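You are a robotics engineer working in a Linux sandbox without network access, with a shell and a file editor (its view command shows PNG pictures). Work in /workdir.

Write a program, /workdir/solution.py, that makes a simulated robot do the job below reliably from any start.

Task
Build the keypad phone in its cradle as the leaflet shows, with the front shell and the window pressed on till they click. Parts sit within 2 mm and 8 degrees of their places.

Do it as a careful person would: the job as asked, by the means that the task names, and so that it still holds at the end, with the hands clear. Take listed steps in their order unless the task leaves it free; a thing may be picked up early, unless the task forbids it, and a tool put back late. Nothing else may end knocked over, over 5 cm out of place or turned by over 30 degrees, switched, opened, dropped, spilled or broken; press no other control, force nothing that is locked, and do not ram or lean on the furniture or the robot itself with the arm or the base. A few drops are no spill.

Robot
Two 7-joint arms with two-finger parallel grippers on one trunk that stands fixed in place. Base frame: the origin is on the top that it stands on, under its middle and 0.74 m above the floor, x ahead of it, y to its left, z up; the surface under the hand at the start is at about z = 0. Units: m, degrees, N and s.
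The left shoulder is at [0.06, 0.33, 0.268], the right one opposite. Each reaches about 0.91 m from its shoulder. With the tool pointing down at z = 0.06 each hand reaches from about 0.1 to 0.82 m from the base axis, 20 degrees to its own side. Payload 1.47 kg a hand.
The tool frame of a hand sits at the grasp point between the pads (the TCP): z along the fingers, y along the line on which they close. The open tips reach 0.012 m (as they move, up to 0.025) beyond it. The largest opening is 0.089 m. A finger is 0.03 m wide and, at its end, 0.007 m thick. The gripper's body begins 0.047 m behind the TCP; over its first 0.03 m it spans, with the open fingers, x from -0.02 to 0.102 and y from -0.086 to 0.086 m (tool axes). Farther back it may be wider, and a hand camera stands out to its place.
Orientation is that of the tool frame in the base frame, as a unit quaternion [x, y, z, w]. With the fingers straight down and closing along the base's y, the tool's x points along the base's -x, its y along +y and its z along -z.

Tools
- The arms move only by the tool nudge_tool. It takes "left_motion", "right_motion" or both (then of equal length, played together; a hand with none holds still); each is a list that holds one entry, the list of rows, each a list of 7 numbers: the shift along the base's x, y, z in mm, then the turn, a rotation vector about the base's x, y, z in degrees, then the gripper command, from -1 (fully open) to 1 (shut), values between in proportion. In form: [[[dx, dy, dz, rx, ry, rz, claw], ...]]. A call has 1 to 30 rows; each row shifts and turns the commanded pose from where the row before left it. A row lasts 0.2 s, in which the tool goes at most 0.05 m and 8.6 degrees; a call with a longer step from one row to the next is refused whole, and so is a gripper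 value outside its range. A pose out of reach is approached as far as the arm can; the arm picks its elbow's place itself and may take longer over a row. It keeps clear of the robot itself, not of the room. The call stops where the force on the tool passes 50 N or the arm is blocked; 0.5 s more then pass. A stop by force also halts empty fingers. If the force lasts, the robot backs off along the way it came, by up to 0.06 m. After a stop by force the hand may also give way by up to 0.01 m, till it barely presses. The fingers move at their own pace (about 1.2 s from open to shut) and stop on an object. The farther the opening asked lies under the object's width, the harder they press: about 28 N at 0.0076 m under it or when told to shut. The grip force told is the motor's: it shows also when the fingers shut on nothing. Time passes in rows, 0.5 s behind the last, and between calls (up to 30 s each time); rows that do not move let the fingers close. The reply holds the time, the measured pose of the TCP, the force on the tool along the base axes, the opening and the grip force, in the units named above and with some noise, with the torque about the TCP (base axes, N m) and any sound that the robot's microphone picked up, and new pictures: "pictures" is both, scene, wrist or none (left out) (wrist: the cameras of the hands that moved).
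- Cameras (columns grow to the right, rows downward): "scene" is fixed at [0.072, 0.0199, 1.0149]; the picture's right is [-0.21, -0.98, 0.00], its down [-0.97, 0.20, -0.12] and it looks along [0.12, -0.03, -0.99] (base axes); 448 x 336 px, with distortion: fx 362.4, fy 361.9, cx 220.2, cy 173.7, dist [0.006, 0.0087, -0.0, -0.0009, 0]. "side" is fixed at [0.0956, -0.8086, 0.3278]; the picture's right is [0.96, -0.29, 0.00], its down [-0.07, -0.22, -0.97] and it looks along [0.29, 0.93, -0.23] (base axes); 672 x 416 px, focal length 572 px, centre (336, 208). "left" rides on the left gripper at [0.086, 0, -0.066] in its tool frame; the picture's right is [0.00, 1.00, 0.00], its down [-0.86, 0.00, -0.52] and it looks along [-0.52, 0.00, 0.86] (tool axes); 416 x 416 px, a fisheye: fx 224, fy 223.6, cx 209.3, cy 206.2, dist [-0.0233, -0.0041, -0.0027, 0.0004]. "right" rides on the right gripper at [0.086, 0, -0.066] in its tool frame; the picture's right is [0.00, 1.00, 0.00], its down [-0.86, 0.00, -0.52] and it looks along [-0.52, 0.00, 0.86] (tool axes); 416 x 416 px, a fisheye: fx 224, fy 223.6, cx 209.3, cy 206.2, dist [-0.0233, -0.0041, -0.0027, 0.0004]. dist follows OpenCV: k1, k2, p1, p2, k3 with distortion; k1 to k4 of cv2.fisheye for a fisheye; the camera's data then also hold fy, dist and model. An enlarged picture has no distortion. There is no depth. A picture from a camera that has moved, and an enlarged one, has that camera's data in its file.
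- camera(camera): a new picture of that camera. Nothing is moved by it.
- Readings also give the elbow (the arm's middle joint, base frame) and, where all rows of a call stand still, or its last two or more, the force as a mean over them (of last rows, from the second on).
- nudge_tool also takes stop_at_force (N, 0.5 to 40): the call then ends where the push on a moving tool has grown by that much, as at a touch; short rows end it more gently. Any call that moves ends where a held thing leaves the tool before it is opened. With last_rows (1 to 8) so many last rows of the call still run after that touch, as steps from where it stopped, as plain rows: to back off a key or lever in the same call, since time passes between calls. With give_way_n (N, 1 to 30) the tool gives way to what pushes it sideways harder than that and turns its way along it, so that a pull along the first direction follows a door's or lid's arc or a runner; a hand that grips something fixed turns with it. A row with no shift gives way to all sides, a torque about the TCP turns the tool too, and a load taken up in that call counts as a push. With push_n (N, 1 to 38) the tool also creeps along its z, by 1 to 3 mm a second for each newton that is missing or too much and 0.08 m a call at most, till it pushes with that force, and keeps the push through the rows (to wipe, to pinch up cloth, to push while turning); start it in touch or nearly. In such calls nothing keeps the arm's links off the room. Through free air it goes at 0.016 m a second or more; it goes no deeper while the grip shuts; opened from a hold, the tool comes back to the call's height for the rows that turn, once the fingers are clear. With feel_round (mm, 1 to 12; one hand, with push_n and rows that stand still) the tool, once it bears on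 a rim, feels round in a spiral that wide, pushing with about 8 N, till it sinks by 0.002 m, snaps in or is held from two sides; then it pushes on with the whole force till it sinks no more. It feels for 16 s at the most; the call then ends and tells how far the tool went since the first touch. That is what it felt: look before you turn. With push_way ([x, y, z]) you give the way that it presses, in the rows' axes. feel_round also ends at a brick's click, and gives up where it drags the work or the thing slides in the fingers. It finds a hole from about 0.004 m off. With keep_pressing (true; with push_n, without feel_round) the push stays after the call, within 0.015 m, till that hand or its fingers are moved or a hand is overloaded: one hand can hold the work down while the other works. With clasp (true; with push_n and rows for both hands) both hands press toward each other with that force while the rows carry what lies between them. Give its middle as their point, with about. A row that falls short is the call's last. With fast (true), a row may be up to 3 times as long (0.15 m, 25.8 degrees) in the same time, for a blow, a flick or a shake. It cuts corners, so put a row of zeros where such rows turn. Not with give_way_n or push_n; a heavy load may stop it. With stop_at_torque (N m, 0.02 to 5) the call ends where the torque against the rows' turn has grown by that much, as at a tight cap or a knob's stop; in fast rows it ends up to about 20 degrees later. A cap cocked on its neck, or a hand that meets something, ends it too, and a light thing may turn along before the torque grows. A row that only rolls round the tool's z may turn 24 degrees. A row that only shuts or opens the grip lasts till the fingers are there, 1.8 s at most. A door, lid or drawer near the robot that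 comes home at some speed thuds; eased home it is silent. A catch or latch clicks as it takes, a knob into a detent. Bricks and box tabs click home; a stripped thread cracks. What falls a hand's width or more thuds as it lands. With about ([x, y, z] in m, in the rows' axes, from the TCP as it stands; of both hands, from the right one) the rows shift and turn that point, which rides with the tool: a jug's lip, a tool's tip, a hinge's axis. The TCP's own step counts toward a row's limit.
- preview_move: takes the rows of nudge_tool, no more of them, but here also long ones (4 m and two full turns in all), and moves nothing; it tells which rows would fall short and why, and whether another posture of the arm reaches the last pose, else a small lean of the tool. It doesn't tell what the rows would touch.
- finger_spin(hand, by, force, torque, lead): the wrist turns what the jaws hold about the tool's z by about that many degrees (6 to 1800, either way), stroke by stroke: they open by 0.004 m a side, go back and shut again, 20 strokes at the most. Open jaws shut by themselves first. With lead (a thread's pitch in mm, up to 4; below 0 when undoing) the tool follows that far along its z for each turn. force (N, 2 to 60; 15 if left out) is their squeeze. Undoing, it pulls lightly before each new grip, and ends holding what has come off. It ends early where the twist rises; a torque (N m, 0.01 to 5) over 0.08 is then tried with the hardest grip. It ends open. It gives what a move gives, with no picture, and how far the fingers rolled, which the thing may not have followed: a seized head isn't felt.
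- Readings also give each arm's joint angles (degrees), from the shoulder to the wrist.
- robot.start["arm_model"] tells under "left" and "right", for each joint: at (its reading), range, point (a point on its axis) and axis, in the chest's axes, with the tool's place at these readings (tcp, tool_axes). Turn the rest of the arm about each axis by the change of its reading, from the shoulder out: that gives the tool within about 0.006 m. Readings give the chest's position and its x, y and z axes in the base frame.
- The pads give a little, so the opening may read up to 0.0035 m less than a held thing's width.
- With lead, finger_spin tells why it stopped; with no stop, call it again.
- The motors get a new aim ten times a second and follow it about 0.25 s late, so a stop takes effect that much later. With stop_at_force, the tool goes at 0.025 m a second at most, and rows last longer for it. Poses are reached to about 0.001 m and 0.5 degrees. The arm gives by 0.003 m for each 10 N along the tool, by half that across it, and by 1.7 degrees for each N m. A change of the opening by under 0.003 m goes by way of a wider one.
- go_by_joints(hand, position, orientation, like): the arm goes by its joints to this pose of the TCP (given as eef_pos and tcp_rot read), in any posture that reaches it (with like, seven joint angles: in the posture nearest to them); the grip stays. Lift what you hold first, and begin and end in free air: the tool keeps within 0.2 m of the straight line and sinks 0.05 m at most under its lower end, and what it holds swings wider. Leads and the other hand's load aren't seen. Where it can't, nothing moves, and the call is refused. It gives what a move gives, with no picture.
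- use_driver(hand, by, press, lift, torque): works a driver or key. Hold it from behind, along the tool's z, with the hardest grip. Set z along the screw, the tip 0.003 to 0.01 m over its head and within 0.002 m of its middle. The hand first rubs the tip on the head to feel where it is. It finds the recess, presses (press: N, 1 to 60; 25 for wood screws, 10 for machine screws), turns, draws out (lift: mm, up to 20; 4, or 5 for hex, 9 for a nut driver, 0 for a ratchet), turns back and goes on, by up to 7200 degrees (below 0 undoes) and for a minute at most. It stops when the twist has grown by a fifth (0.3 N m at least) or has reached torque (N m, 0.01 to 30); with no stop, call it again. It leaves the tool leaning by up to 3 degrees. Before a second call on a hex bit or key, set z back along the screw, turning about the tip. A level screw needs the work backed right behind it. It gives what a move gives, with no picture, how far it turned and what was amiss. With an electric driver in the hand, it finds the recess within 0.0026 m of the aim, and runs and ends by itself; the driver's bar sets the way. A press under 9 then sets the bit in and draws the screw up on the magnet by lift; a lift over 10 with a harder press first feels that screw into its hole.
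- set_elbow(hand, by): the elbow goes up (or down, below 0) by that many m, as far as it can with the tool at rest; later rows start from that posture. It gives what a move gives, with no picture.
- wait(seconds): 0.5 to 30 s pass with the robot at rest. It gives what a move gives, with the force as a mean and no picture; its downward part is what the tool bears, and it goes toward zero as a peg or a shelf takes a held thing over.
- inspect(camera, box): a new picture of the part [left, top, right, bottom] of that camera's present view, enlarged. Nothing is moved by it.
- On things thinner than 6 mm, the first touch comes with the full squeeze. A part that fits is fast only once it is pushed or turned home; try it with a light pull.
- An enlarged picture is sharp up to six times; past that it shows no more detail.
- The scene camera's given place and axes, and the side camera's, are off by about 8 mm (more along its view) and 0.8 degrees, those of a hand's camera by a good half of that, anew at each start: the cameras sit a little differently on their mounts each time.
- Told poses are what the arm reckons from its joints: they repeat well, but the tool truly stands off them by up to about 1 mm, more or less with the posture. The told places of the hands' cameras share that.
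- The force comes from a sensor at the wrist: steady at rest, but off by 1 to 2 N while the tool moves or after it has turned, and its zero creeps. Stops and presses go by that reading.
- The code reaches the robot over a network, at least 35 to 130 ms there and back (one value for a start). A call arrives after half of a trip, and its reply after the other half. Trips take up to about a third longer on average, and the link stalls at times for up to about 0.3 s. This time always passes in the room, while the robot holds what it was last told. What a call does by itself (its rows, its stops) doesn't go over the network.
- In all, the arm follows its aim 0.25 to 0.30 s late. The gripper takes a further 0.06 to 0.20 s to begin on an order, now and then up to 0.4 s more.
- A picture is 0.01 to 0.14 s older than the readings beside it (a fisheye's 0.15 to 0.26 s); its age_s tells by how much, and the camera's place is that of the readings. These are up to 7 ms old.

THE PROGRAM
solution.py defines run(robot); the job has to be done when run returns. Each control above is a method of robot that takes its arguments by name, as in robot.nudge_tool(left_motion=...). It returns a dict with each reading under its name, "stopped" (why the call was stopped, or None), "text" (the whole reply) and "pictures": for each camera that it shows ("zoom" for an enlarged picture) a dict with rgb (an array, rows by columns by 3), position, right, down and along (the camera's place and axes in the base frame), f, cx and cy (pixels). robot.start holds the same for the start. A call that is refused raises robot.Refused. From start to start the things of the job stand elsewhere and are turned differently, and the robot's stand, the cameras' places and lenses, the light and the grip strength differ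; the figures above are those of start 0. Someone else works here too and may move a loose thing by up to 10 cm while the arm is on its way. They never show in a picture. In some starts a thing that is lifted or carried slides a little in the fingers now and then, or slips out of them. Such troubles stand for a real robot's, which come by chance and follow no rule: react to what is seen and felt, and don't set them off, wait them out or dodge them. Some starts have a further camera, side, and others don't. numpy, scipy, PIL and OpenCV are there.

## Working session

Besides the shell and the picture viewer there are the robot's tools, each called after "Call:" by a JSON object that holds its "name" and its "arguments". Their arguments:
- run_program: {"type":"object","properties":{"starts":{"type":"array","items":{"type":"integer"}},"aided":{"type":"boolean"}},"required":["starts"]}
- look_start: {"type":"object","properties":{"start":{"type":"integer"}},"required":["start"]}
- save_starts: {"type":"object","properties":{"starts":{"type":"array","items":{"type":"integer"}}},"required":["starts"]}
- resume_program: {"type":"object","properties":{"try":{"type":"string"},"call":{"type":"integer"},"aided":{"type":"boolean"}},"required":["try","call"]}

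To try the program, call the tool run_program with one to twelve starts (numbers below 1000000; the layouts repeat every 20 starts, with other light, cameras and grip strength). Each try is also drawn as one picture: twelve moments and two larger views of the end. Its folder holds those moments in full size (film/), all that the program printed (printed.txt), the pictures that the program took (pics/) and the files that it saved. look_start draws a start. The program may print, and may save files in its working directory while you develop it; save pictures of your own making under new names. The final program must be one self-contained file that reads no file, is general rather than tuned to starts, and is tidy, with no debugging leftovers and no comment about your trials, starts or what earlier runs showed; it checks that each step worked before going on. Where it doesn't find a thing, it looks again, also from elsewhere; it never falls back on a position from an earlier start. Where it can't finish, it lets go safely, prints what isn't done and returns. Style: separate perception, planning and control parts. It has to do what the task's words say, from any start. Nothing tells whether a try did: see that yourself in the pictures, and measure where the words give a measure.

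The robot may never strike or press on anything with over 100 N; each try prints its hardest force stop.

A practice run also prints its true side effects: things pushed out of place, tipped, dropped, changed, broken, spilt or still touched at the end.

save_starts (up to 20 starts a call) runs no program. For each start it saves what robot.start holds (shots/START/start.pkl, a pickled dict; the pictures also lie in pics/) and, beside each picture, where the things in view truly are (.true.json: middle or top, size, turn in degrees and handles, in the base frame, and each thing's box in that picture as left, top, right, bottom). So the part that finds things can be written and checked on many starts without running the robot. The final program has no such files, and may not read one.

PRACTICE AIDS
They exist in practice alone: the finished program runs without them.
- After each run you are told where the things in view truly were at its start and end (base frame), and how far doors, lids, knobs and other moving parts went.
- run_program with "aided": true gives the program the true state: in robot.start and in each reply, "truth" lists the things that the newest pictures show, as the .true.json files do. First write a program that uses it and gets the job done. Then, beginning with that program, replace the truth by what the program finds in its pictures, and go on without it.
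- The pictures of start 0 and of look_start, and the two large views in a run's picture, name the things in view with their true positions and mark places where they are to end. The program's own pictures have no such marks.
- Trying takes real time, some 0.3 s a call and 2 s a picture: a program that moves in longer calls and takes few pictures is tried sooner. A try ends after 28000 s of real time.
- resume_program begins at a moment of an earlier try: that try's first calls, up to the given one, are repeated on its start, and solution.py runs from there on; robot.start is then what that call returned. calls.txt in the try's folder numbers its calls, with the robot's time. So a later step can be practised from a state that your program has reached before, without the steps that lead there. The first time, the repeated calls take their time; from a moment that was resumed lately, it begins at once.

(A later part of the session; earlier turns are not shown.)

```bash
cd /workdir && cat src/55_grasps.py src/60_hand.py
```

```text
# --------------------------------------------------------------------------------------
# Planning: grasps
# --------------------------------------------------------------------------------------

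ROOM_TO_PICK, ROOM_TO_RELEASE = 6, 4        # how much wider than a part the fingers open
BITE = 4.2                                  # how far below a part's top the fingertips should reach
CLEARANCE = 0.6                             # of opening fingers over the phone, which they would drag along
COST_OF_REGRASP = 10                        # of setting a part aside first, to take it anew


class Relief:
    """The height of everything near a place, widened by a margin."""

    HALF, STEP = 80, 0.5

    def __init__(self, centre, things, margin):
        points = grid(centre, self.HALF, self.STEP)
        self.corner, self.heights = points[0, 0], np.zeros(points.shape[:2])
        for model, T in things.items():
            if np.linalg.norm(T[:2, 3] - centre[:2]) < model.radius + 1.5 * self.HALF:
                for solid in model.solids:
                    top = T @ pose(Z * solid.profile[0][1])
                    local = (points - top[:2, 3]) @ np.linalg.pinv(top[:2, :2]).T
                    heights = np.where(solid.distance(local) < margin, local @ top[2, :2] + top[2, 3], 0)
                    self.heights = np.maximum(self.heights, heights)

    def under(self, points):
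        index = np.clip(np.round((points[:, :2] - self.corner) / self.STEP).astype(int), 0, len(self.heights) - 1)
        return self.heights[index[:, 0], index[:, 1]]

    def headroom(self, points):
        """How far the points can sink before one of them touches."""
        return np.min(points[:, 2] - self.under(points))


def finger_sweep(shut, opening):
    """Points on the fingers' ends and edges, in the tool's frame, between two openings."""
    half = FINGER_WIDTH / 2
    outline = [(x, 0) for x in np.linspace(-half, half, 31)]
    outline += itertools.product((-half, half), np.arange(1.5, 25, 1.5))
    outline += [(x, 7) for x in np.linspace(-half, half, 11)]
    return np.array([(x, side * y, tip_reach(shut) - back) for x, back in outline for side in (-1, 1)
                     for y in np.linspace(shut / 2, opening / 2 + (6.5 if back < 7 else 12), 9)])


@dataclass
class Grasp:
    """A way to take a part: the tool's pose in the part's frame, the openings before and after,
    and how far the fingertips reach below the part's top.

    With a `seat_yaw` it can also set the part into its seat, turned so, from `drop` above it.
    """
    tool: np.ndarray
    opening: float
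    width: float
    bite: float
    cost: float
    seat_yaw: float = None
    drop: float = 0.0


def pinches(model, T, step):
    """Frames between the highest points that fingers could pinch of the part, with y the line of
    closing, every `step` degrees. With each: the part's span along that line, its width once the
    fingers have squared it, and how askew it lies to them."""
    for heading in range(0, 360, step if model.radius < 35 else 90):
        width, askew = model.size[1 - round(heading / 90) % 2], abs(wrap(heading, 90))
        if askew == 0:
            yield T @ pose(model.top, Z * heading), width, width, 0
        if askew <= 30 and askew + tilt_of(T) > 3:
            level = flat(*apply(T, model.top), yaw_of(T) + heading)
            _, across, heights = apply(inverse(level) @ T, model.corners).T
            low, high = across.min(), across.max()
            height = min(0, heights[across < low + 0.8].max(), heights[across > high - 0.8].max())
            yield level @ pose((0, (low + high) / 2, height)), high - low, width, askew + 1


def grasps(model, T, others, seat, step, margin):
    """The ways to take the part that lies at T among `others`, and to bring it to its seat if one is given."""
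    here = Relief(T[:3, 3], others, margin)
    there = Relief(seat[:3, 3], others, 0.8) if seat is not None and tilt_of(T) < 0.1 else None
    deep, shallow, to_part = max(BITE, model.size[2] / 2), min(BITE, model.size[2] + 2.7), inverse(T)
    for middle, span, width, askew in (pinch for pinch in pinches(model, T, step) if pinch[1] < 70):
        opening = span + ROOM_TO_PICK
        closing, releasing = finger_sweep(width, opening), finger_sweep(width, width + ROOM_TO_RELEASE)
        for pitch in (0, 8, -8, 15, -15, 22, -22, 32, 45):
            seat_yaws = range(0, 360, model.symmetry) if there and askew == 0 and abs(pitch) < 20 else ()
            choices = {seat_yaw: [] for seat_yaw in (None, *seat_yaws)}
            for offset in np.r_[0, np.outer((-1, 1), (2, 4, 6, 8, 9, 10, 11, 12, 13)).ravel()]:
                tool = middle @ FINGERS_DOWN @ turn(Y, pitch) @ pose((offset, 0, -tip_reach(width)))
                depth = min(deep, here.headroom(apply(tool, closing)) - 0.3)
                for seat_yaw in choices if depth > 0.3 else ():
                    bite, drop, cost = depth, 0, COST_OF_REGRASP
                    if seat_yaw is not None:
                        free = there.headroom(apply(seat @ turn(Z, seat_yaw) @ to_part @ tool, releasing)) - CLEARANCE
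                        bite = min(depth, max(free, shallow))
                        drop = max(bite - free, 0)
                        cost = drop + 2 * max(drop - 3.6, 0)
                    cost += ((offset / 9) ** 2 + angle_between(tool[:3, 2], -Z) / 10 + askew / 10
                             + 0.5 * (width > min(model.size[:2])) + deep - bite + 6 * max(3.7 - bite, 0))
                    choices[seat_yaw].append(Grasp(to_part @ moved(tool, -Z * bite), opening, width, bite,
                                                   cost, seat_yaw, drop))
            yield from (min(found, key=lambda grasp: grasp.cost) for found in choices.values() if found)


def touching_opening(model):
    """How far apart the fingertips are when they lie on the part."""
    return 37 if model is FRONT_SHELL else max(min(model.size[:2]) - 18, 0)


def touching(model, T, tool):
    """The tool's pose straight above or below the one given at which the fingertips lie on the part."""
    tips = finger_sweep(*[touching_opening(model)] * 2)
    return moved(tool, -Z * Relief(T[:3, 3], {model: T}, 0).headroom(apply(tool, tips)))


def pressing_poses(model, T, others):
    """Poses of the tool at which its fingertips lie on the part alone, with how far off its middle."""
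    around, tips = Relief(T[:3, 3], others, 1.3), finger_sweep(*[touching_opening(model)] * 2)
    places = sorted((np.hypot(x, 3 * y), x, y) for x in range(-12, 13, 2) for y in range(-4, 5, 2))
    for heading in (0, 180, 90, 270):
        middle = touching(model, T, flat(*apply(T, model.top), yaw_of(T) + heading) @ FINGERS_DOWN)
        for aside, x, y in places:
            if around.headroom(apply(middle @ pose((x, y, 0)), tips)) > -0.2:
                yield aside, middle @ pose((x, y, 0))
                break


def resting_height(model, T, others):
    """The height of what a level part, seen at about the pose T, lies on."""
    relief = Relief(T[:3, 3], others, 0)
    heights = relief.under(grid(T[:3, 3], min(model.size[:2]) / 2, 1).reshape(-1, 2))
    nearest = heights[np.argmin(np.abs(heights - T[2, 3]))]
    return nearest if T[2, 3] - nearest < 5 else T[2, 3]


def free_places(model, things, room, near):
    """Places on the bare table with room all round for the part, the nearest first."""
    points = grid(near, 300, 20).reshape(-1, 2)
    points = np.c_[points, np.zeros(len(points))]
    gaps = [room.distance(points) - 60]
    gaps += [solid.distance(apply(inverse(T), points)) for other, T in things.items() for solid in other.solids]
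    shortfall = model.radius + 25 - np.min(gaps, axis=0)
    order = np.argsort(np.linalg.norm(points - near, axis=1) + 20 * np.maximum(shortfall, 0))
    return points[order[shortfall[order] < 18]]
# --------------------------------------------------------------------------------------
# Control: one hand
# --------------------------------------------------------------------------------------

STILL = np.zeros(6)
LOOK_OPENING = 60               # at which the fingers hide little from the hand's camera


class Mishap(Exception):
    """A step went wrong, and may be tried again."""


class Refusal(Mishap):
    """The robot declined a call."""


class Slip(Mishap):
    """A part fell out of the fingers."""


class Hand:
    """Moves one arm, works its fingers and takes pictures with its camera."""

    def __init__(self, robot, side, arm, room):
        self.robot, self.side, self.arm, self.room = robot, side, arm, room
        self.reply, self.lens = robot.start, robot.start["pictures"][side]
        self.aim, self.asked_opening, self.steady = self.tool, FULL_OPENING, False
        camera = frame(1000 * np.array(self.lens["position"]), [self.lens[k] for k in ("right", "down", "along")])
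        self.mount = inverse(self.tool) @ camera
        self.phone = None           # the back shell's pose as this arm reckons it
        self.load = None            # the part between the fingers
        self.clicks = 0             # how many the microphone has picked up
        self.trail = []             # the latest stops, as (pose, joint angles)

    @property
    def tool(self):
        return pose(1000 * np.array(self.reply[self.side + "_eef_pos"]),
                    Rotation.from_quat(self.reply[self.side + "_tcp_rot"]).as_rotvec(degrees=True))

    @property
    def joints(self):
        return np.array(self.reply[self.side + "_joint angles"], float)

    @property
    def opening(self):
        return 1000 * self.reply[self.side + "_opening"]

    def call(self, control, **arguments):
        try:
            reply = getattr(self.robot, control)(**arguments)
        except self.robot.Refused as refusal:
            raise Refusal(f"{control} was refused: {refusal}") from refusal
        self.clicks += any(sound in str(reply.get("heard")) for sound in ("snap", "click"))
        return reply

    def act(self, control, **arguments):
        """Calls a control that gives readings. Returns why it was cut short, if it was."""
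        self.reply, self.steady = self.call(control, **arguments), control == "wait"
        stopped = self.reply["stopped"]
        if stopped:
            self.aim = self.tool
        if self.load and (self.opening < self.asked_opening + 2 or "left the tool" in str(stopped)):
            lost, self.load = self.load, None
            raise Slip(f"the {lost.name} slipped out of the fingers")
        return stopped

    def play(self, steps, **options):
        """Runs rows of shifts and turns. Returns why they were cut short, if they were."""
        claw = float(np.clip(1 - 2 * self.asked_opening / FULL_OPENING, -1, 1))
        rows = [[*map(float, step), claw] for step in steps]
        return self.act("nudge_tool", **{self.side + "_motion": [rows]}, **options)

    def move(self, goal, step=8.0, **options):
        """Goes a short way in a straight line. Returns why it was cut short, if it was."""
        way, self.aim = difference(goal, self.aim), goal
        rows = min(int(max(np.linalg.norm(way[:3]) / step, np.linalg.norm(way[3:]) / 5)) + 1, 30)
        return self.play([way / rows] * rows, **options)

    def feel(self, goal, step=1.0):
        """Goes slowly toward the goal, and tells whether it touched something on the way."""
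        return bool(self.move(goal, step, stop_at_force=3))

    def settle(self, goal, sideways, upward=np.inf):
        """Comes to rest at the goal, within so many mm each way. Tells whether it was stopped by a touch.

        The arm ignores tiny steps, so each correction goes with a little hop.
        """
        touches, hop = [self.feel(goal, step=4)], np.r_[2 * Z, 0, 0, 0]
        for leniency in np.linspace(1, 2.2, 13):
            error = difference(goal, self.tool)
            is_there = np.linalg.norm(error[:2]) < sideways * leniency and abs(error[2]) < upward * leniency
            if touches[-2:] == [True, True] or is_there and not touches[-1]:
                break
            touches.append(bool(self.play([0.7 * error + hop, -hop], stop_at_force=4)))
        self.aim = self.tool if touches[-1] else goal
        return touches[-1]

    def push(self, force, way=STILL):
        """Presses along the fingers, which already touch, and meanwhile goes a short way aside."""
        self.play([STILL] * 3 + [way / 5] * 5, push_n=force)
        self.aim = self.tool

    def set_opening(self, opening):
        self.load, self.asked_opening = None, max(opening, 0)
        self.play([STILL] * 3)

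    def grip(self, model, width, **options):
        """Closes the fingers on the part, first gently and then firmly."""
        for squeeze in (2.5, 6):
            self.asked_opening = max(width - squeeze, 0)
            self.play([STILL] * 3, **options)
        if self.opening < self.asked_opening + 2:
            raise Mishap(f"the fingers did not get hold of the {model.name}")
        self.load = model

    def rise(self):
        """Goes straight up to where the hand can travel."""
        for _ in range(3):
            if self.tool[2, 3] < LOWEST_TRAVEL + 2:
                self.move(moved(self.aim, Z * (LOWEST_TRAVEL + 5 - self.tool[2, 3])))

    def withdraw(self):
        """Rises, and opens the fingers for the camera to see."""
        self.rise()
        if self.asked_opening != LOOK_OPENING:
            self.set_opening(LOOK_OPENING)

    def posture(self, goal, opening=None):
        return self.room.posture(self.arm, goal, opening or self.opening)

    def can_reach(self, goal, opening):
        """Whether the hand can come straight down to the pose."""
        return all(self.room.posture(self.arm, T, opening) is not None for T in (goal, hovering(goal)))

    def swing(self, goal, joints):
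        """Goes to the pose by the arm's joints. Tells whether the robot agreed to that."""
        try:
            stopped = self.act("go_by_joints", hand=self.side, position=(goal[:3, 3] / 1000).tolist(),
                               orientation=Rotation.from_matrix(goal[:3, :3]).as_quat().tolist(), like=joints.tolist())
        except Refusal:
            return False
        if stopped:
            raise Mishap(f"the {self.side} arm was {stopped}")
        self.aim = goal
        return True

    def creep(self, goal, joints):
        """Goes the way of a swing in short stretches, slowly where it leads close by the robot itself."""
        stretches = 1 + int(np.linalg.norm(difference(goal, self.tool) / (50, 50, 50, 25, 25, 25)))
        way = [(self.arm.placed(between)[2], between) for between in np.linspace(self.joints, joints, stretches + 1)]
        for T, between in [*way[1:-1], (goal, joints)]:
            if not self.swing(T, between):
                self.move(T, stop_at_force=8)
                if np.linalg.norm(difference(T, self.tool)) > 6:
                    self.aim = self.tool
                    raise Mishap(f"the {self.side} arm cannot get past the robot itself")

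    def travel(self, goal):
        """Goes anywhere through free air. A goal that it cannot get to is shunned for a while."""
        self.rise()
        stop = goal
        try:
            stops = self.room.route(self.arm, self.joints, goal, self.opening, self.trail)
            if stops is None:
                raise Mishap(f"the {self.side} arm has no clear way")
            for stop, joints in stops:
                if not self.swing(stop, joints):
                    self.creep(stop, joints)
                self.trail = [*self.trail[-4:], (stop, joints)]
        except Mishap as mishap:
            if not isinstance(mishap, Slip):
                self.room.shunned.append((self.arm, stop))
            raise

    def view(self, target, radius):
        """An enlarged picture of what lies within the radius of the target."""
        if not self.steady:
            self.act("wait", seconds=0.5)
        camera = self.tool @ self.mount
        circle = [apply(flat(*target, yaw), radius * X) for yaw in range(0, 360, 30)]
        box = fisheye_box(self.lens, apply(inverse(camera), circle))
        view = View(self.call("inspect", camera=self.side, box=box)["pictures"]["zoom"], camera, target, radius)
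        for body in hand_outlines(self.opening):
            view.hide(apply(self.tool, body))
        return view
```

```bash
cd /workdir && cat src/70_bench.py src/80_builder.py
```

```text
# --------------------------------------------------------------------------------------
# Control: looking round the bench, and keeping track of where everything is
# --------------------------------------------------------------------------------------

BESIDE_THE_TRUNK = [np.array([100, y, 5]) for y in (200, -200)]


class Bench:
    """The two hands, and what their cameras have found."""

    def __init__(self, robot):
        chest = frame(1000 * np.array(robot.start["chest position"]), robot.start["chest axes"])
        arms = {side: Arm(robot.start["arm_model"][side], chest) for side in ("left", "right")}
        self.room = Room(list(arms.values()))
        self.hands = [Hand(robot, side, arm, self.room) for side, arm in arms.items()]
        self.active = None
        self.cradle = None                           # the back shell's rough pose
        self.lying = {}                              # what lies about, in the base frame
        self.measured = set()                        # what has been seen from close by
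        self.built = {BACK_SHELL: np.eye(4)}         # what sits in the phone, in the phone's frame

    def use(self, hand):
        """Makes way for the hand: only one is over the table at a time."""
        if self.active not in (None, hand):
            self.active.travel(self.room.parking(self.active.arm))
        self.active = hand
        return hand

    def things(self, hand, without=None):
        known = {**self.lying, **{model: hand.phone @ T for model, T in self.built.items()}}
        return {model: T for model, T in known.items() if model is not without}

    def seat(self, hand, model, like=None):
        """The part's pose once it is built in; of those that look alike, the one turned most `like` a pose."""
        base, place = SEATS[model]
        seat = hand.phone @ self.built[base] @ pose(place)
        turns = 0 if like is None else round((yaw_of(like) - yaw_of(seat)) / model.symmetry)
        return seat @ turn(Z, turns * model.symmetry)

    def is_at_seat(self, hand, model, within):
        """Whether the part was last seen within so many mm sideways, and degrees, of its seat."""
        T = self.lying[model]
        off = inverse(self.seat(hand, model, like=T)) @ T
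        return np.linalg.norm(off[:2, 3]) < within[0] and abs(yaw_of(off)) < within[1]

    def by_ease(self, point):
        """The hands, the one better placed for work at the point first."""
        def hardship(hand):
            poses = [flat(*point[:2], LOWEST_TRAVEL, yaw) @ FINGERS_DOWN for yaw in range(0, 360, 45)]
            return (sum(hand.posture(T, LOOK_OPENING) is None for T in poses) - 2.5 * (hand is self.active)
                    + abs(np.linalg.norm(point[:2] - hand.arm.shoulder[:2]) - 420) / 100)
        return sorted(self.hands, key=hardship)

    def look(self, target, radius, hands=None, **how):
        """Takes the first of the hands that can to where it sees the target, and returns the view."""
        for hand in np.repeat(hands or self.by_ease(target), 3):
            goal = self.room.viewpoint(hand.arm, hand.tool, target, LOOK_OPENING, **how)
            with contextlib.suppress(Mishap):
                if goal is not None:
                    self.use(hand).travel(goal)
                    hand.withdraw()
                    return hand.view(target, radius)
        raise Mishap(f"no hand can get a look at {target.round()}")

    def clear_hands(self):
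        for hand in self.hands:
            goal = self.room.parking(hand.arm)
            if not hand.swing(goal, hand.arm.joints_for(goal)):
                hand.creep(goal, hand.arm.joints_for(goal))

    def find_cradle(self):
        for x, y in itertools.product((290, 200), (0, 300, -300, 150, -150, 450)):
            view = self.look(np.array([x, y, CRADLE_SIZE[2]]), 240, distance=330, slant=5)
            score, rough = search(view, BACK_SHELL, view.target, 220)[0]
            if score > 0.7:
                view = self.look(rough[:3, 3], 90, distance=180, slant=25)
                fits = [fit_shell(view, rough @ turn(Z, yaw)) for yaw in (0, 180)]
                T, support = best_fit([view], BACK_SHELL, fits, FREE, 0.5)
                if support > 0.5:
                    self.cradle = flat(*T[:2, 3], CRADLE_SIZE[2], yaw_of(T))
                    return
        raise Mishap("the cradle with the back shell is nowhere to be seen")

    def find_leaflet(self):
        for aside in (0, 200, -200):
            view = self.look(self.cradle[:3, 3] + (200, aside, 0), 340, distance=420, slant=10)
            score, T = leaflet_in(view, self.cradle)
            if score > 22:
                self.room.leaflet = T
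                return
        raise Mishap("the leaflet is nowhere to be seen")

    def calibrate(self, hand):
        """Finds how the hand's camera sits, and where the back shell is as this arm reckons."""
        self.use(hand).set_opening(FULL_OPENING)
        goals = [self.cradle @ flat(0, 0, 58, yaw) @ FINGERS_DOWN @ pose(-ahead * X)
                 for yaw, ahead in ((0, 10), (90, 0), (90, 90), (180, 10), (270, 0), (270, 90))]
        views, tools = [], []
        for goal in sorted((T for T in goals if hand.posture(T) is not None), key=lambda T: hand.posture(T)[6]):
            hand.travel(goal)
            views.append(hand.view(self.cradle[:3, 3], 68))
            tools.append(hand.tool)
        mount, phone, support = calibrate(views, tools, hand.mount, self.cradle) if len(views) > 2 else (None, None, 0)
        if support < 0.62:
            self.cradle = self.cradle @ turn(Z, 180)
            raise Mishap("the views of the back shell do not agree")

        hand.set_opening(4)
        floor = [flat(*phone[:2, 3], CRADLE_SIZE[2], yaw_of(phone)) @ flat(-15, 0, FLOOR + tip_reach(4), yaw) @ FINGERS_DOWN
                 for yaw in (0, 180)]
        floor = max(floor, key=lambda T: -np.inf if hand.posture(T) is None else hand.posture(T)[6])
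        hand.travel(hovering(floor))
        if hand.feel(moved(floor, 4 * Z), step=4) or not hand.feel(moved(floor, -4 * Z)):
            raise Mishap("the fingers did not meet the back shell where it was seen")
        height = hand.tool[2, 3] - tip_reach(4) - FLOOR
        hand.mount, hand.phone = moved(mount, Z * (phone[2, 3] - height)), flat(*phone[:2, 3], height, yaw_of(phone))
        hand.rise()

    def stations(self):
        """Middles of areas that together cover the bench, the nearest to the hand first."""
        sides = (1, 0, -1) if self.active.side == "left" else (-1, 0, 1)
        return [np.array([300, self.cradle[1, 3] + side * 250, 5]) for side in sides]

    def scan(self, middle, slant=10):
        """One view of a wide area from high above, and enlargements of its pieces."""
        wide = self.look(middle, 240, distance=340, slant=slant)
        return [wide, *(self.active.view(middle + (x, y, 0), 100) for x in (-155, 0, 155) for y in (-130, 0, 130))]

    def candidates(self, model, views):
        """Poses at which the views may show the part, with their scores, the likeliest first."""
        views = [view for view in views if (view.radius > 150) == (model.radius > 35)]
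        found = [sighting for view in views for sighting in sightings(view, model)]
        found += [speck for view in views if model.radius < 15 for speck in specks(view)]
        found = [(score - 0.3 * self.is_taken(model, T), T) for score, T in found
                 if self.room.distance(T[None, :3, 3])[0] > 2 and abs(T[1, 3] - self.cradle[1, 3]) < 520 - model.radius]
        return sorted((sighting for sighting in found if sighting[0] > 0.38), key=lambda sighting: -sighting[0])

    def is_taken(self, model, T):
        """Whether another thing of the same kind is known to lie at this place."""
        kind = PARTS_BOARDS if model in PARTS_BOARDS else [BACK_SHELL, *SEATS]
        return any(other.solids[0].distance(apply(inverse(place), T[:3, 3])) < 1
                   for other, place in self.things(self.active, without=model).items() if other in kind)

    def survey(self):
        """Notes roughly where the parts and the boards under them lie, going by the surest sightings first."""
        views = [view for middle in self.stations() for view in self.scan(middle)]
        plain = [two_toned(view) for view in views]
        for model in PARTS_BOARDS:
            for _, T in self.candidates(model, plain)[:1]:
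                self.lying[model] = fit(plain, model, flat(*T[:2, 3], 0, yaw_of(T)), reach=8)
        found = [(score, model, T) for model in SEATS for score, T in self.candidates(model, views)]
        for score, model, T in sorted(found, key=lambda sighting: -sighting[0]):
            if model not in self.lying and not self.is_taken(model, T) and (score > 0.6 or model.radius < 15):
                self.lying[model] = T
                if model in STANDS:
                    self.lying[STANDS[model]] = flat(*T[:2, 3], 0, yaw_of(T))

    def measure(self, model, near):
        """The part's pose from close by, from two sides if there is room. None if it is not near the pose given."""
        how = {"radius": model.radius + 12, "distance": 65 + 1.3 * max(model.radius - 25, 0)}
        views = [self.look(apply(near, model.top), slant=-12, **how)]
        scores, roughs = zip(*glimpses(views[0], model, near[:3, 3]))
        if scores[0] < (0.45 if model.radius < 15 else 0.25):
            return None
        with contextlib.suppress(Mishap):
            views.append(self.look(apply(roughs[0], model.top), hands=[self.active], earlier=views, slant=33, **how))
        T, support = measure(views, model, roughs)
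        if support < (0.55 if len(views) > 1 else 0.7) or T[2, 3] < -5:
            return None
        if tilt_of(T) > max(2.5, 55 / model.radius):
            return T
        T = fit(views, model, levelled(model, T), LEVEL, 0.5)
        if model in STANDS and model not in self.measured and abs(T[2, 3] - STANDS[model].size[2]) < 3:
            self.lying[STANDS[model]] = flat(*T[:2, 3], 0, yaw_of(T))
        self.measured.add(model)
        return at_height(views[0], model, T, resting_height(model, T, self.things(self.active, without=model)))

    def guesses(self, model, middles):
        """Where the part was last known, then what new looks round there and at the middles turn up."""
        if model in self.lying:
            yield self.lying[model]
            middles = [self.lying[model][:3, 3], *middles]
        for slant, aside in ((10, 0), (25, 45)):
            tried = []
            for middle in middles:
                enough = len(tried) + 3
                with contextlib.suppress(Mishap):
                    for _, T in self.candidates(model, self.scan(np.r_[middle[:2], 5] + aside * X, slant)):
                        if len(tried) < enough and all(np.linalg.norm(T[:2, 3] - place) > 10 for place in tried):
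                            tried.append(T[:2, 3])
                            yield T

    def locate(self, model, middles=None):
        """Finds the part, wherever it has got to, and measures its pose. Tells whether it was found."""
        for guess in self.guesses(model, middles or BESIDE_THE_TRUNK + self.stations()):
            with contextlib.suppress(Mishap):
                T = self.measure(model, guess)
                if T is not None:
                    self.lying[model] = T
                    return True
        self.lying.pop(model, None)
        return False

    def sight_seat(self, hand, model, T):
        """Corrects the hand's reckoning of the phone by a view of the part's seat, with the part at T."""
        base, place = SEATS[model]
        view = hand.view(apply(hand.phone @ self.built[base], np.multiply(place, (0.7, 0, 1))), max(model.radius + 8, 40))
        view.hide(apply(T, 1.03 * model.corners))
        for other in list(self.built)[list(self.built).index(base) + 1:]:
            view.hide(apply(hand.phone @ self.built[other], other.corners))
        seen, support = best_fit([view], base, [hand.phone @ self.built[base]], (1, 1, 0, 0, 0, 0.1), 1.2)
        if support > 0.35:
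            hand.phone = seen @ inverse(self.built[base])

    def confirm(self, hand, model, T):
        """The part's pose as the hand sees it from where it is, given that it lies close to T."""
        top = apply(T, model.top)
        view = hand.view(top, model.radius + 8)
        found = apply(search(view, model, top - model.top, 7)[0][1], model.top)
        shifts = [found - top, *(T[:3, :3] @ way * 1.5 for way in (0 * X, X, -X, Y, -Y))]
        seen, support = best_fit([view], model, [moved(T, shift) for shift in shifts], reach=1.2)
        if support < 0.4:
            raise Mishap(f"the {model.name} is not where it was expected")
        return seen
# --------------------------------------------------------------------------------------
# Control: building the phone
# --------------------------------------------------------------------------------------

TRIES_PER_PART = 14


class Builder:
    """Takes the leaflet's steps, and checks each before the next."""

    def __init__(self, robot):
        self.bench = Bench(robot)
        self.failed_grips = []          # the tool's poses at which the present part was not got hold of

    def plan(self, model, seat=None):
        """The hand and the grasp with which to take the part, if possible right to the seat given."""
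        bench, choices = self.bench, []
        T = bench.lying[model]

        def cost(grasp):
            goal = T @ grasp.tool
            return grasp.cost + 2.5 * sum(np.linalg.norm(goal[:3, 3] - failed[:3, 3]) < 8
                                          and abs(goal[:3, 1] @ failed[:3, 1]) > 0.98 for failed in self.failed_grips)

        others, hands = bench.things(bench.active, without=model), bench.by_ease(T[:3, 3])
        for step, margin, good_enough in ((90, 1.2, COST_OF_REGRASP), (6, 1.2, 2 * COST_OF_REGRASP), (6, 0.4, np.inf)):
            options = sorted(grasps(model, T, others, seat, step, margin), key=cost)
            for rank, hand in enumerate(hands):
                for grasp in options:
                    places = [T] if grasp.seat_yaw is None else [T, bench.seat(hand, model) @ turn(Z, grasp.seat_yaw)]
                    if all(hand.can_reach(place @ grasp.tool, grasp.opening) for place in places):
                        choices.append((cost(grasp) + rank, hand, grasp))
                        break
            if any(choice[0] < good_enough for choice in choices):
                break
        if not choices:
            raise Mishap(f"no hand can take the {model.name} where it lies")
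        return min(choices, key=lambda choice: choice[0])[1:]

    @staticmethod
    def touch(hand, model, goal):
        """Sets the fingertips on the part. Returns how far above the goal they met it."""
        hand.set_opening(touching_opening(model))
        hand.travel(hovering(goal))
        if not hand.settle(moved(goal, 4 * Z), 0.7) and not hand.feel(moved(goal, -3.5 * Z)):
            raise Mishap(f"the fingers did not meet the {model.name}")
        return hand.tool[2, 3] - goal[2, 3]

    def pressing_pose(self, hand, model, T):
        """The handiest pose for pressing on the part that lies at T."""
        choices = [(aside + np.linalg.norm(difference(goal, hand.tool)[3:]) / 12, goal)
                   for aside, goal in pressing_poses(model, T, self.bench.things(hand, without=model))
                   if hand.can_reach(goal, touching_opening(model))]
        if not choices:
            raise Mishap(f"the fingers cannot get at the {model.name}")
        return min(choices, key=lambda choice: choice[0])[1]

    def pick(self, hand, model, grasp):
        """Takes the part up, and returns its pose in the tool's frame.

        Touch tells a part's height better than sight does, so one bound for its seat is felt first.
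        """
        bench, T = self.bench, self.bench.lying[model]
        bench.use(hand)
        self.failed_grips.append(T @ grasp.tool)
        if grasp.seat_yaw is not None:
            T = moved(T, Z * self.touch(hand, model, touching(model, T, T @ grasp.tool)))
            hand.rise()
        hand.set_opening(grasp.opening)
        hand.travel(hovering(T @ grasp.tool))
        T = bench.lying[model] = bench.confirm(hand, model, T)
        goal, scraping = T @ grasp.tool, grasp.bite < 3
        if not hand.settle(goal @ pose(-(grasp.bite + 2.5) * Z), 0.6):
            if scraping or grasp.seat_yaw is None:
                hand.feel(moved(goal, -1.5 * Z))
            else:
                hand.settle(goal, 0.7, 0.35)
        if hand.tool[2, 3] - goal[2, 3] > 1:
            raise Mishap(f"something is in the fingers' way beside the {model.name}")
        hand.grip(model, grasp.width, **({"push_n": 6} if scraping else {}))
        held = inverse(hand.tool) @ T
        self.failed_grips.pop()
        hand.rise()
        return moved(held, -Y * apply(held, model.top)[1])

    def lay_down(self, hand, model, grasp, held, goal):
        """Lowers the held part at the tool's pose given until it rests, and lets go."""
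        hand.travel(hovering(goal))
        if not hand.feel(moved(goal, 8 * Z), step=4):
            hand.feel(moved(goal, -4 * Z))
        T = hand.tool @ held
        self.bench.lying[model] = flat(*T[:3, 3], yaw_of(T))
        hand.set_opening(grasp.opening + 2)
        hand.rise()

    def free_spot(self, hand, model, grasp, held):
        """A pose of the tool at which the held part lies on a free piece of the table."""
        bench, now = self.bench, hand.tool
        lowest = np.r_[apply(now @ held, model.corners), apply(now, finger_sweep(0, grasp.opening))][:, 2].min()
        foot = np.r_[apply(now @ held, model.top)[:2], lowest]
        places = free_places(model, bench.things(hand, without=model), bench.room, hand.phone[:3, 3])
        for place, yaw in itertools.product(places, (0, 60, -60, 120, -120, 180)):
            goal = flat(*place, yaw) @ moved(now, -foot)
            if hand.can_reach(goal, grasp.opening):
                return goal
        return bench.lying[model] @ inverse(held)

    def insert(self, hand, model, grasp, held):
        """Sets the held part into its seat and lets go. Returns False, still holding it, if it will not go in."""
        bench, seat_turn = self.bench, turn(Z, grasp.seat_yaw)
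        hand.travel(hovering(bench.seat(hand, model) @ seat_turn @ inverse(held)))
        view = hand.view(apply(hand.tool @ held, model.top), model.radius + 7)
        seen, support = best_fit([view], model, [hand.tool @ moved(held, slide * X) for slide in (0, -2.5, 2.5, -5, 5)],
                                 (3, 3, 0, 0.2, 0.2, 3))
        slide = difference(seen, hand.tool @ held)
        if support > 0.45:
            if np.linalg.norm(slide[:3]) > 2 or np.linalg.norm(slide[3:5]) > 3:
                return False
            held = inverse(hand.tool) @ seen
        bench.sight_seat(hand, model, hand.tool @ held)
        goal = bench.seat(hand, model) @ seat_turn @ inverse(held)
        if not (self.poise(hand, goal, grasp.drop) if grasp.drop else self.feel_in(hand, goal)):
            return False
        bench.lying[model] = goal @ held
        hand.set_opening(grasp.width + ROOM_TO_RELEASE)
        hand.rise()
        return True

    @staticmethod
    def poise(hand, goal, drop):
        """Holds a part just over its pocket, touching nothing. Tells whether that worked."""
        hand.settle(moved(goal, (drop + 3) * Z), 0.8)
        return any(not hand.settle(moved(goal, (drop + higher) * Z), 0.3, 0.4) for higher in (0, 0.5, 1))

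    @staticmethod
    def feel_in(hand, goal):
        """Lowers a part onto its seat, trying a little to each side if it catches. Tells whether that worked."""
        for way in (0 * X, X, -X, Y, -Y):
            aim = goal @ pose(0.8 * way)
            if not hand.settle(moved(aim, 7 * Z), 0.3):
                hand.feel(moved(aim, -2 * Z))
            if hand.tool[2, 3] - goal[2, 3] < (2 if hand.load in CLICKING else 1.3):
                return True
        return False

    def bring(self, model):
        """Takes the part to its seat, or to where it can be taken better. Tells whether it is in its seat."""
        hand, grasp = self.plan(model, self.bench.seat(self.bench.active, model))
        try:
            held = self.pick(hand, model, grasp)
            if grasp.seat_yaw is None:
                self.lay_down(hand, model, grasp, held, self.free_spot(hand, model, grasp, held))
            elif self.insert(hand, model, grasp, held):
                return True
            else:
                self.lay_down(hand, model, grasp, held, self.bench.lying[model] @ inverse(held))
        except Slip:
            self.bench.lying[model] = flat(*(self.bench.lying[model][:2, 3] + hand.tool[:2, 3]) / 2, 0)
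            raise
        return False

    def coax(self, hand, model):
        """Slides a part that rests on the edge of its seat into it, under the fingertips."""
        T, seat = self.bench.lying[model], self.bench.seat(hand, model)
        self.touch(hand, model, self.pressing_pose(hand, model, T))
        way = np.r_[seat[:2, 3] - T[:2, 3], 0]
        hand.push(4, np.r_[way + 0.8 * unit(way), Z * wrap(yaw_of(seat) - yaw_of(T), model.symmetry)])
        hand.withdraw()
        self.bench.lying[model] = self.bench.seat(hand, model, like=T)

    def press_home(self, hand, model):
        """Presses on the part in its seat with the fingertips, till it clicks if it is one that does."""
        bench = self.bench
        T = bench.lying[model] = bench.confirm(hand, model, bench.lying[model])
        if not bench.is_at_seat(hand, model, (2.5, 10)):
            raise Mishap(f"the {model.name} lies beside its seat")
        expected = self.pressing_pose(hand, model, bench.seat(hand, model, like=T))
        self.touch(hand, model, expected)
        for force in (10, 20, 32) if model in CLICKING else (8,):
            if not hand.clicks if model in CLICKING else hand.tool[2, 3] - expected[2, 3] > 0.6:
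                hand.push(force)
        height = hand.tool[2, 3] - expected[2, 3]
        hand.withdraw()
        bench.sight_seat(hand, model, T)
        bench.lying[model] = bench.confirm(hand, model, bench.seat(hand, model, like=T))
        print("   PRESSED", round(height, 2), hand.clicks)
        if not -2.5 < height < 1 or not bench.is_at_seat(hand, model, (1.5, 6)):
            raise Mishap(f"the {model.name} does not sit in its seat")
        if model in CLICKING and not hand.clicks:
            raise Mishap(f"the {model.name} has not clicked")
        bench.built[model] = inverse(hand.phone) @ bench.lying.pop(model)

    def shift_on_stand(self, model, side):
        """Sets a part toward one corner of its stand, to bare what may lie under its overhang."""
        bench, stand = self.bench, STANDS[model]
        if bench.locate(model):
            hand, grasp = self.plan(model)
            held = self.pick(hand, model, grasp)
            place = bench.lying[stand] @ pose((side * (stand.size[0] / 2 - 9), side * 5, stand.size[2]))
            self.lay_down(hand, model, grasp, held, place @ inverse(held))

    def find(self, model):
        """Locates the part, if need be under the overhang of another."""
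        bench = self.bench
        if bench.locate(model):
            return
        for cover, side in itertools.product(STANDS, (1, -1)):
            if model.radius < 15 and cover in bench.lying and STANDS[cover] in bench.lying:
                self.persist(self.shift_on_stand, cover, side)
                if bench.locate(model, [bench.lying[STANDS[cover]][:3, 3]]):
                    return
        raise Mishap(f"the {model.name} is nowhere to be seen")

    def install(self, model):
        """Gets the part into its seat, starting over as often as something goes wrong."""
        bench, coaxed = self.bench, 0
        self.failed_grips.clear()
        bench.room.shunned.clear()
        for hand in bench.hands:
            hand.clicks = 0
        for _ in range(TRIES_PER_PART):
            self.find(model)
            try:
                if coaxed < 3 and bench.is_at_seat(bench.active, model, (4.5, 25)):
                    coaxed += 1
                    self.coax(bench.active, model)
                else:
                    coaxed = 0
                    if not self.bring(model):
                        continue
                return self.press_home(bench.active, model)
            except Mishap as mishap:
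                print(f"Trying again: {mishap}.")
                self.let_go()
        raise Mishap(f"the {model.name} would not go in")

    def let_go(self):
        """Sets down whatever is still held, right where the hand is, and lifts the hand."""
        hand = self.bench.active
        if hand is not None:
            with contextlib.suppress(Slip):
                if hand.load:
                    hand.feel(moved(hand.aim, Z * (15 - hand.aim[2, 3])), step=3)
            hand.set_opening(min(hand.opening + ROOM_TO_RELEASE, FULL_OPENING))
            hand.rise()

    def persist(self, step, *arguments):
        """Takes a step, and again if it goes wrong."""
        for _ in range(3):
            try:
                return step(*arguments)
            except Mishap as mishap:
                print(f"Trying again: {mishap}.")
                self.let_go()
        return step(*arguments)

    def build(self):
        bench = self.bench
        for step in (bench.clear_hands, bench.find_cradle, bench.find_leaflet):
            self.persist(step)
        for hand in bench.by_ease(bench.cradle[:3, 3]):
            self.persist(bench.calibrate, hand)
        self.persist(bench.survey)
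        for model in SEATS:
            self.install(model)


def run(robot):
    builder = Builder(robot)
    try:
        builder.build()
    except Mishap as mishap:
        print(f"Giving up: {mishap}.")
    finally:
        with contextlib.suppress(Mishap):
            builder.let_go()
            builder.bench.use(None)
    missing = [model.name for model in SEATS if model not in builder.bench.built]
    print(f"Not done: {', '.join(missing)}." if missing else "The phone is built.")
```

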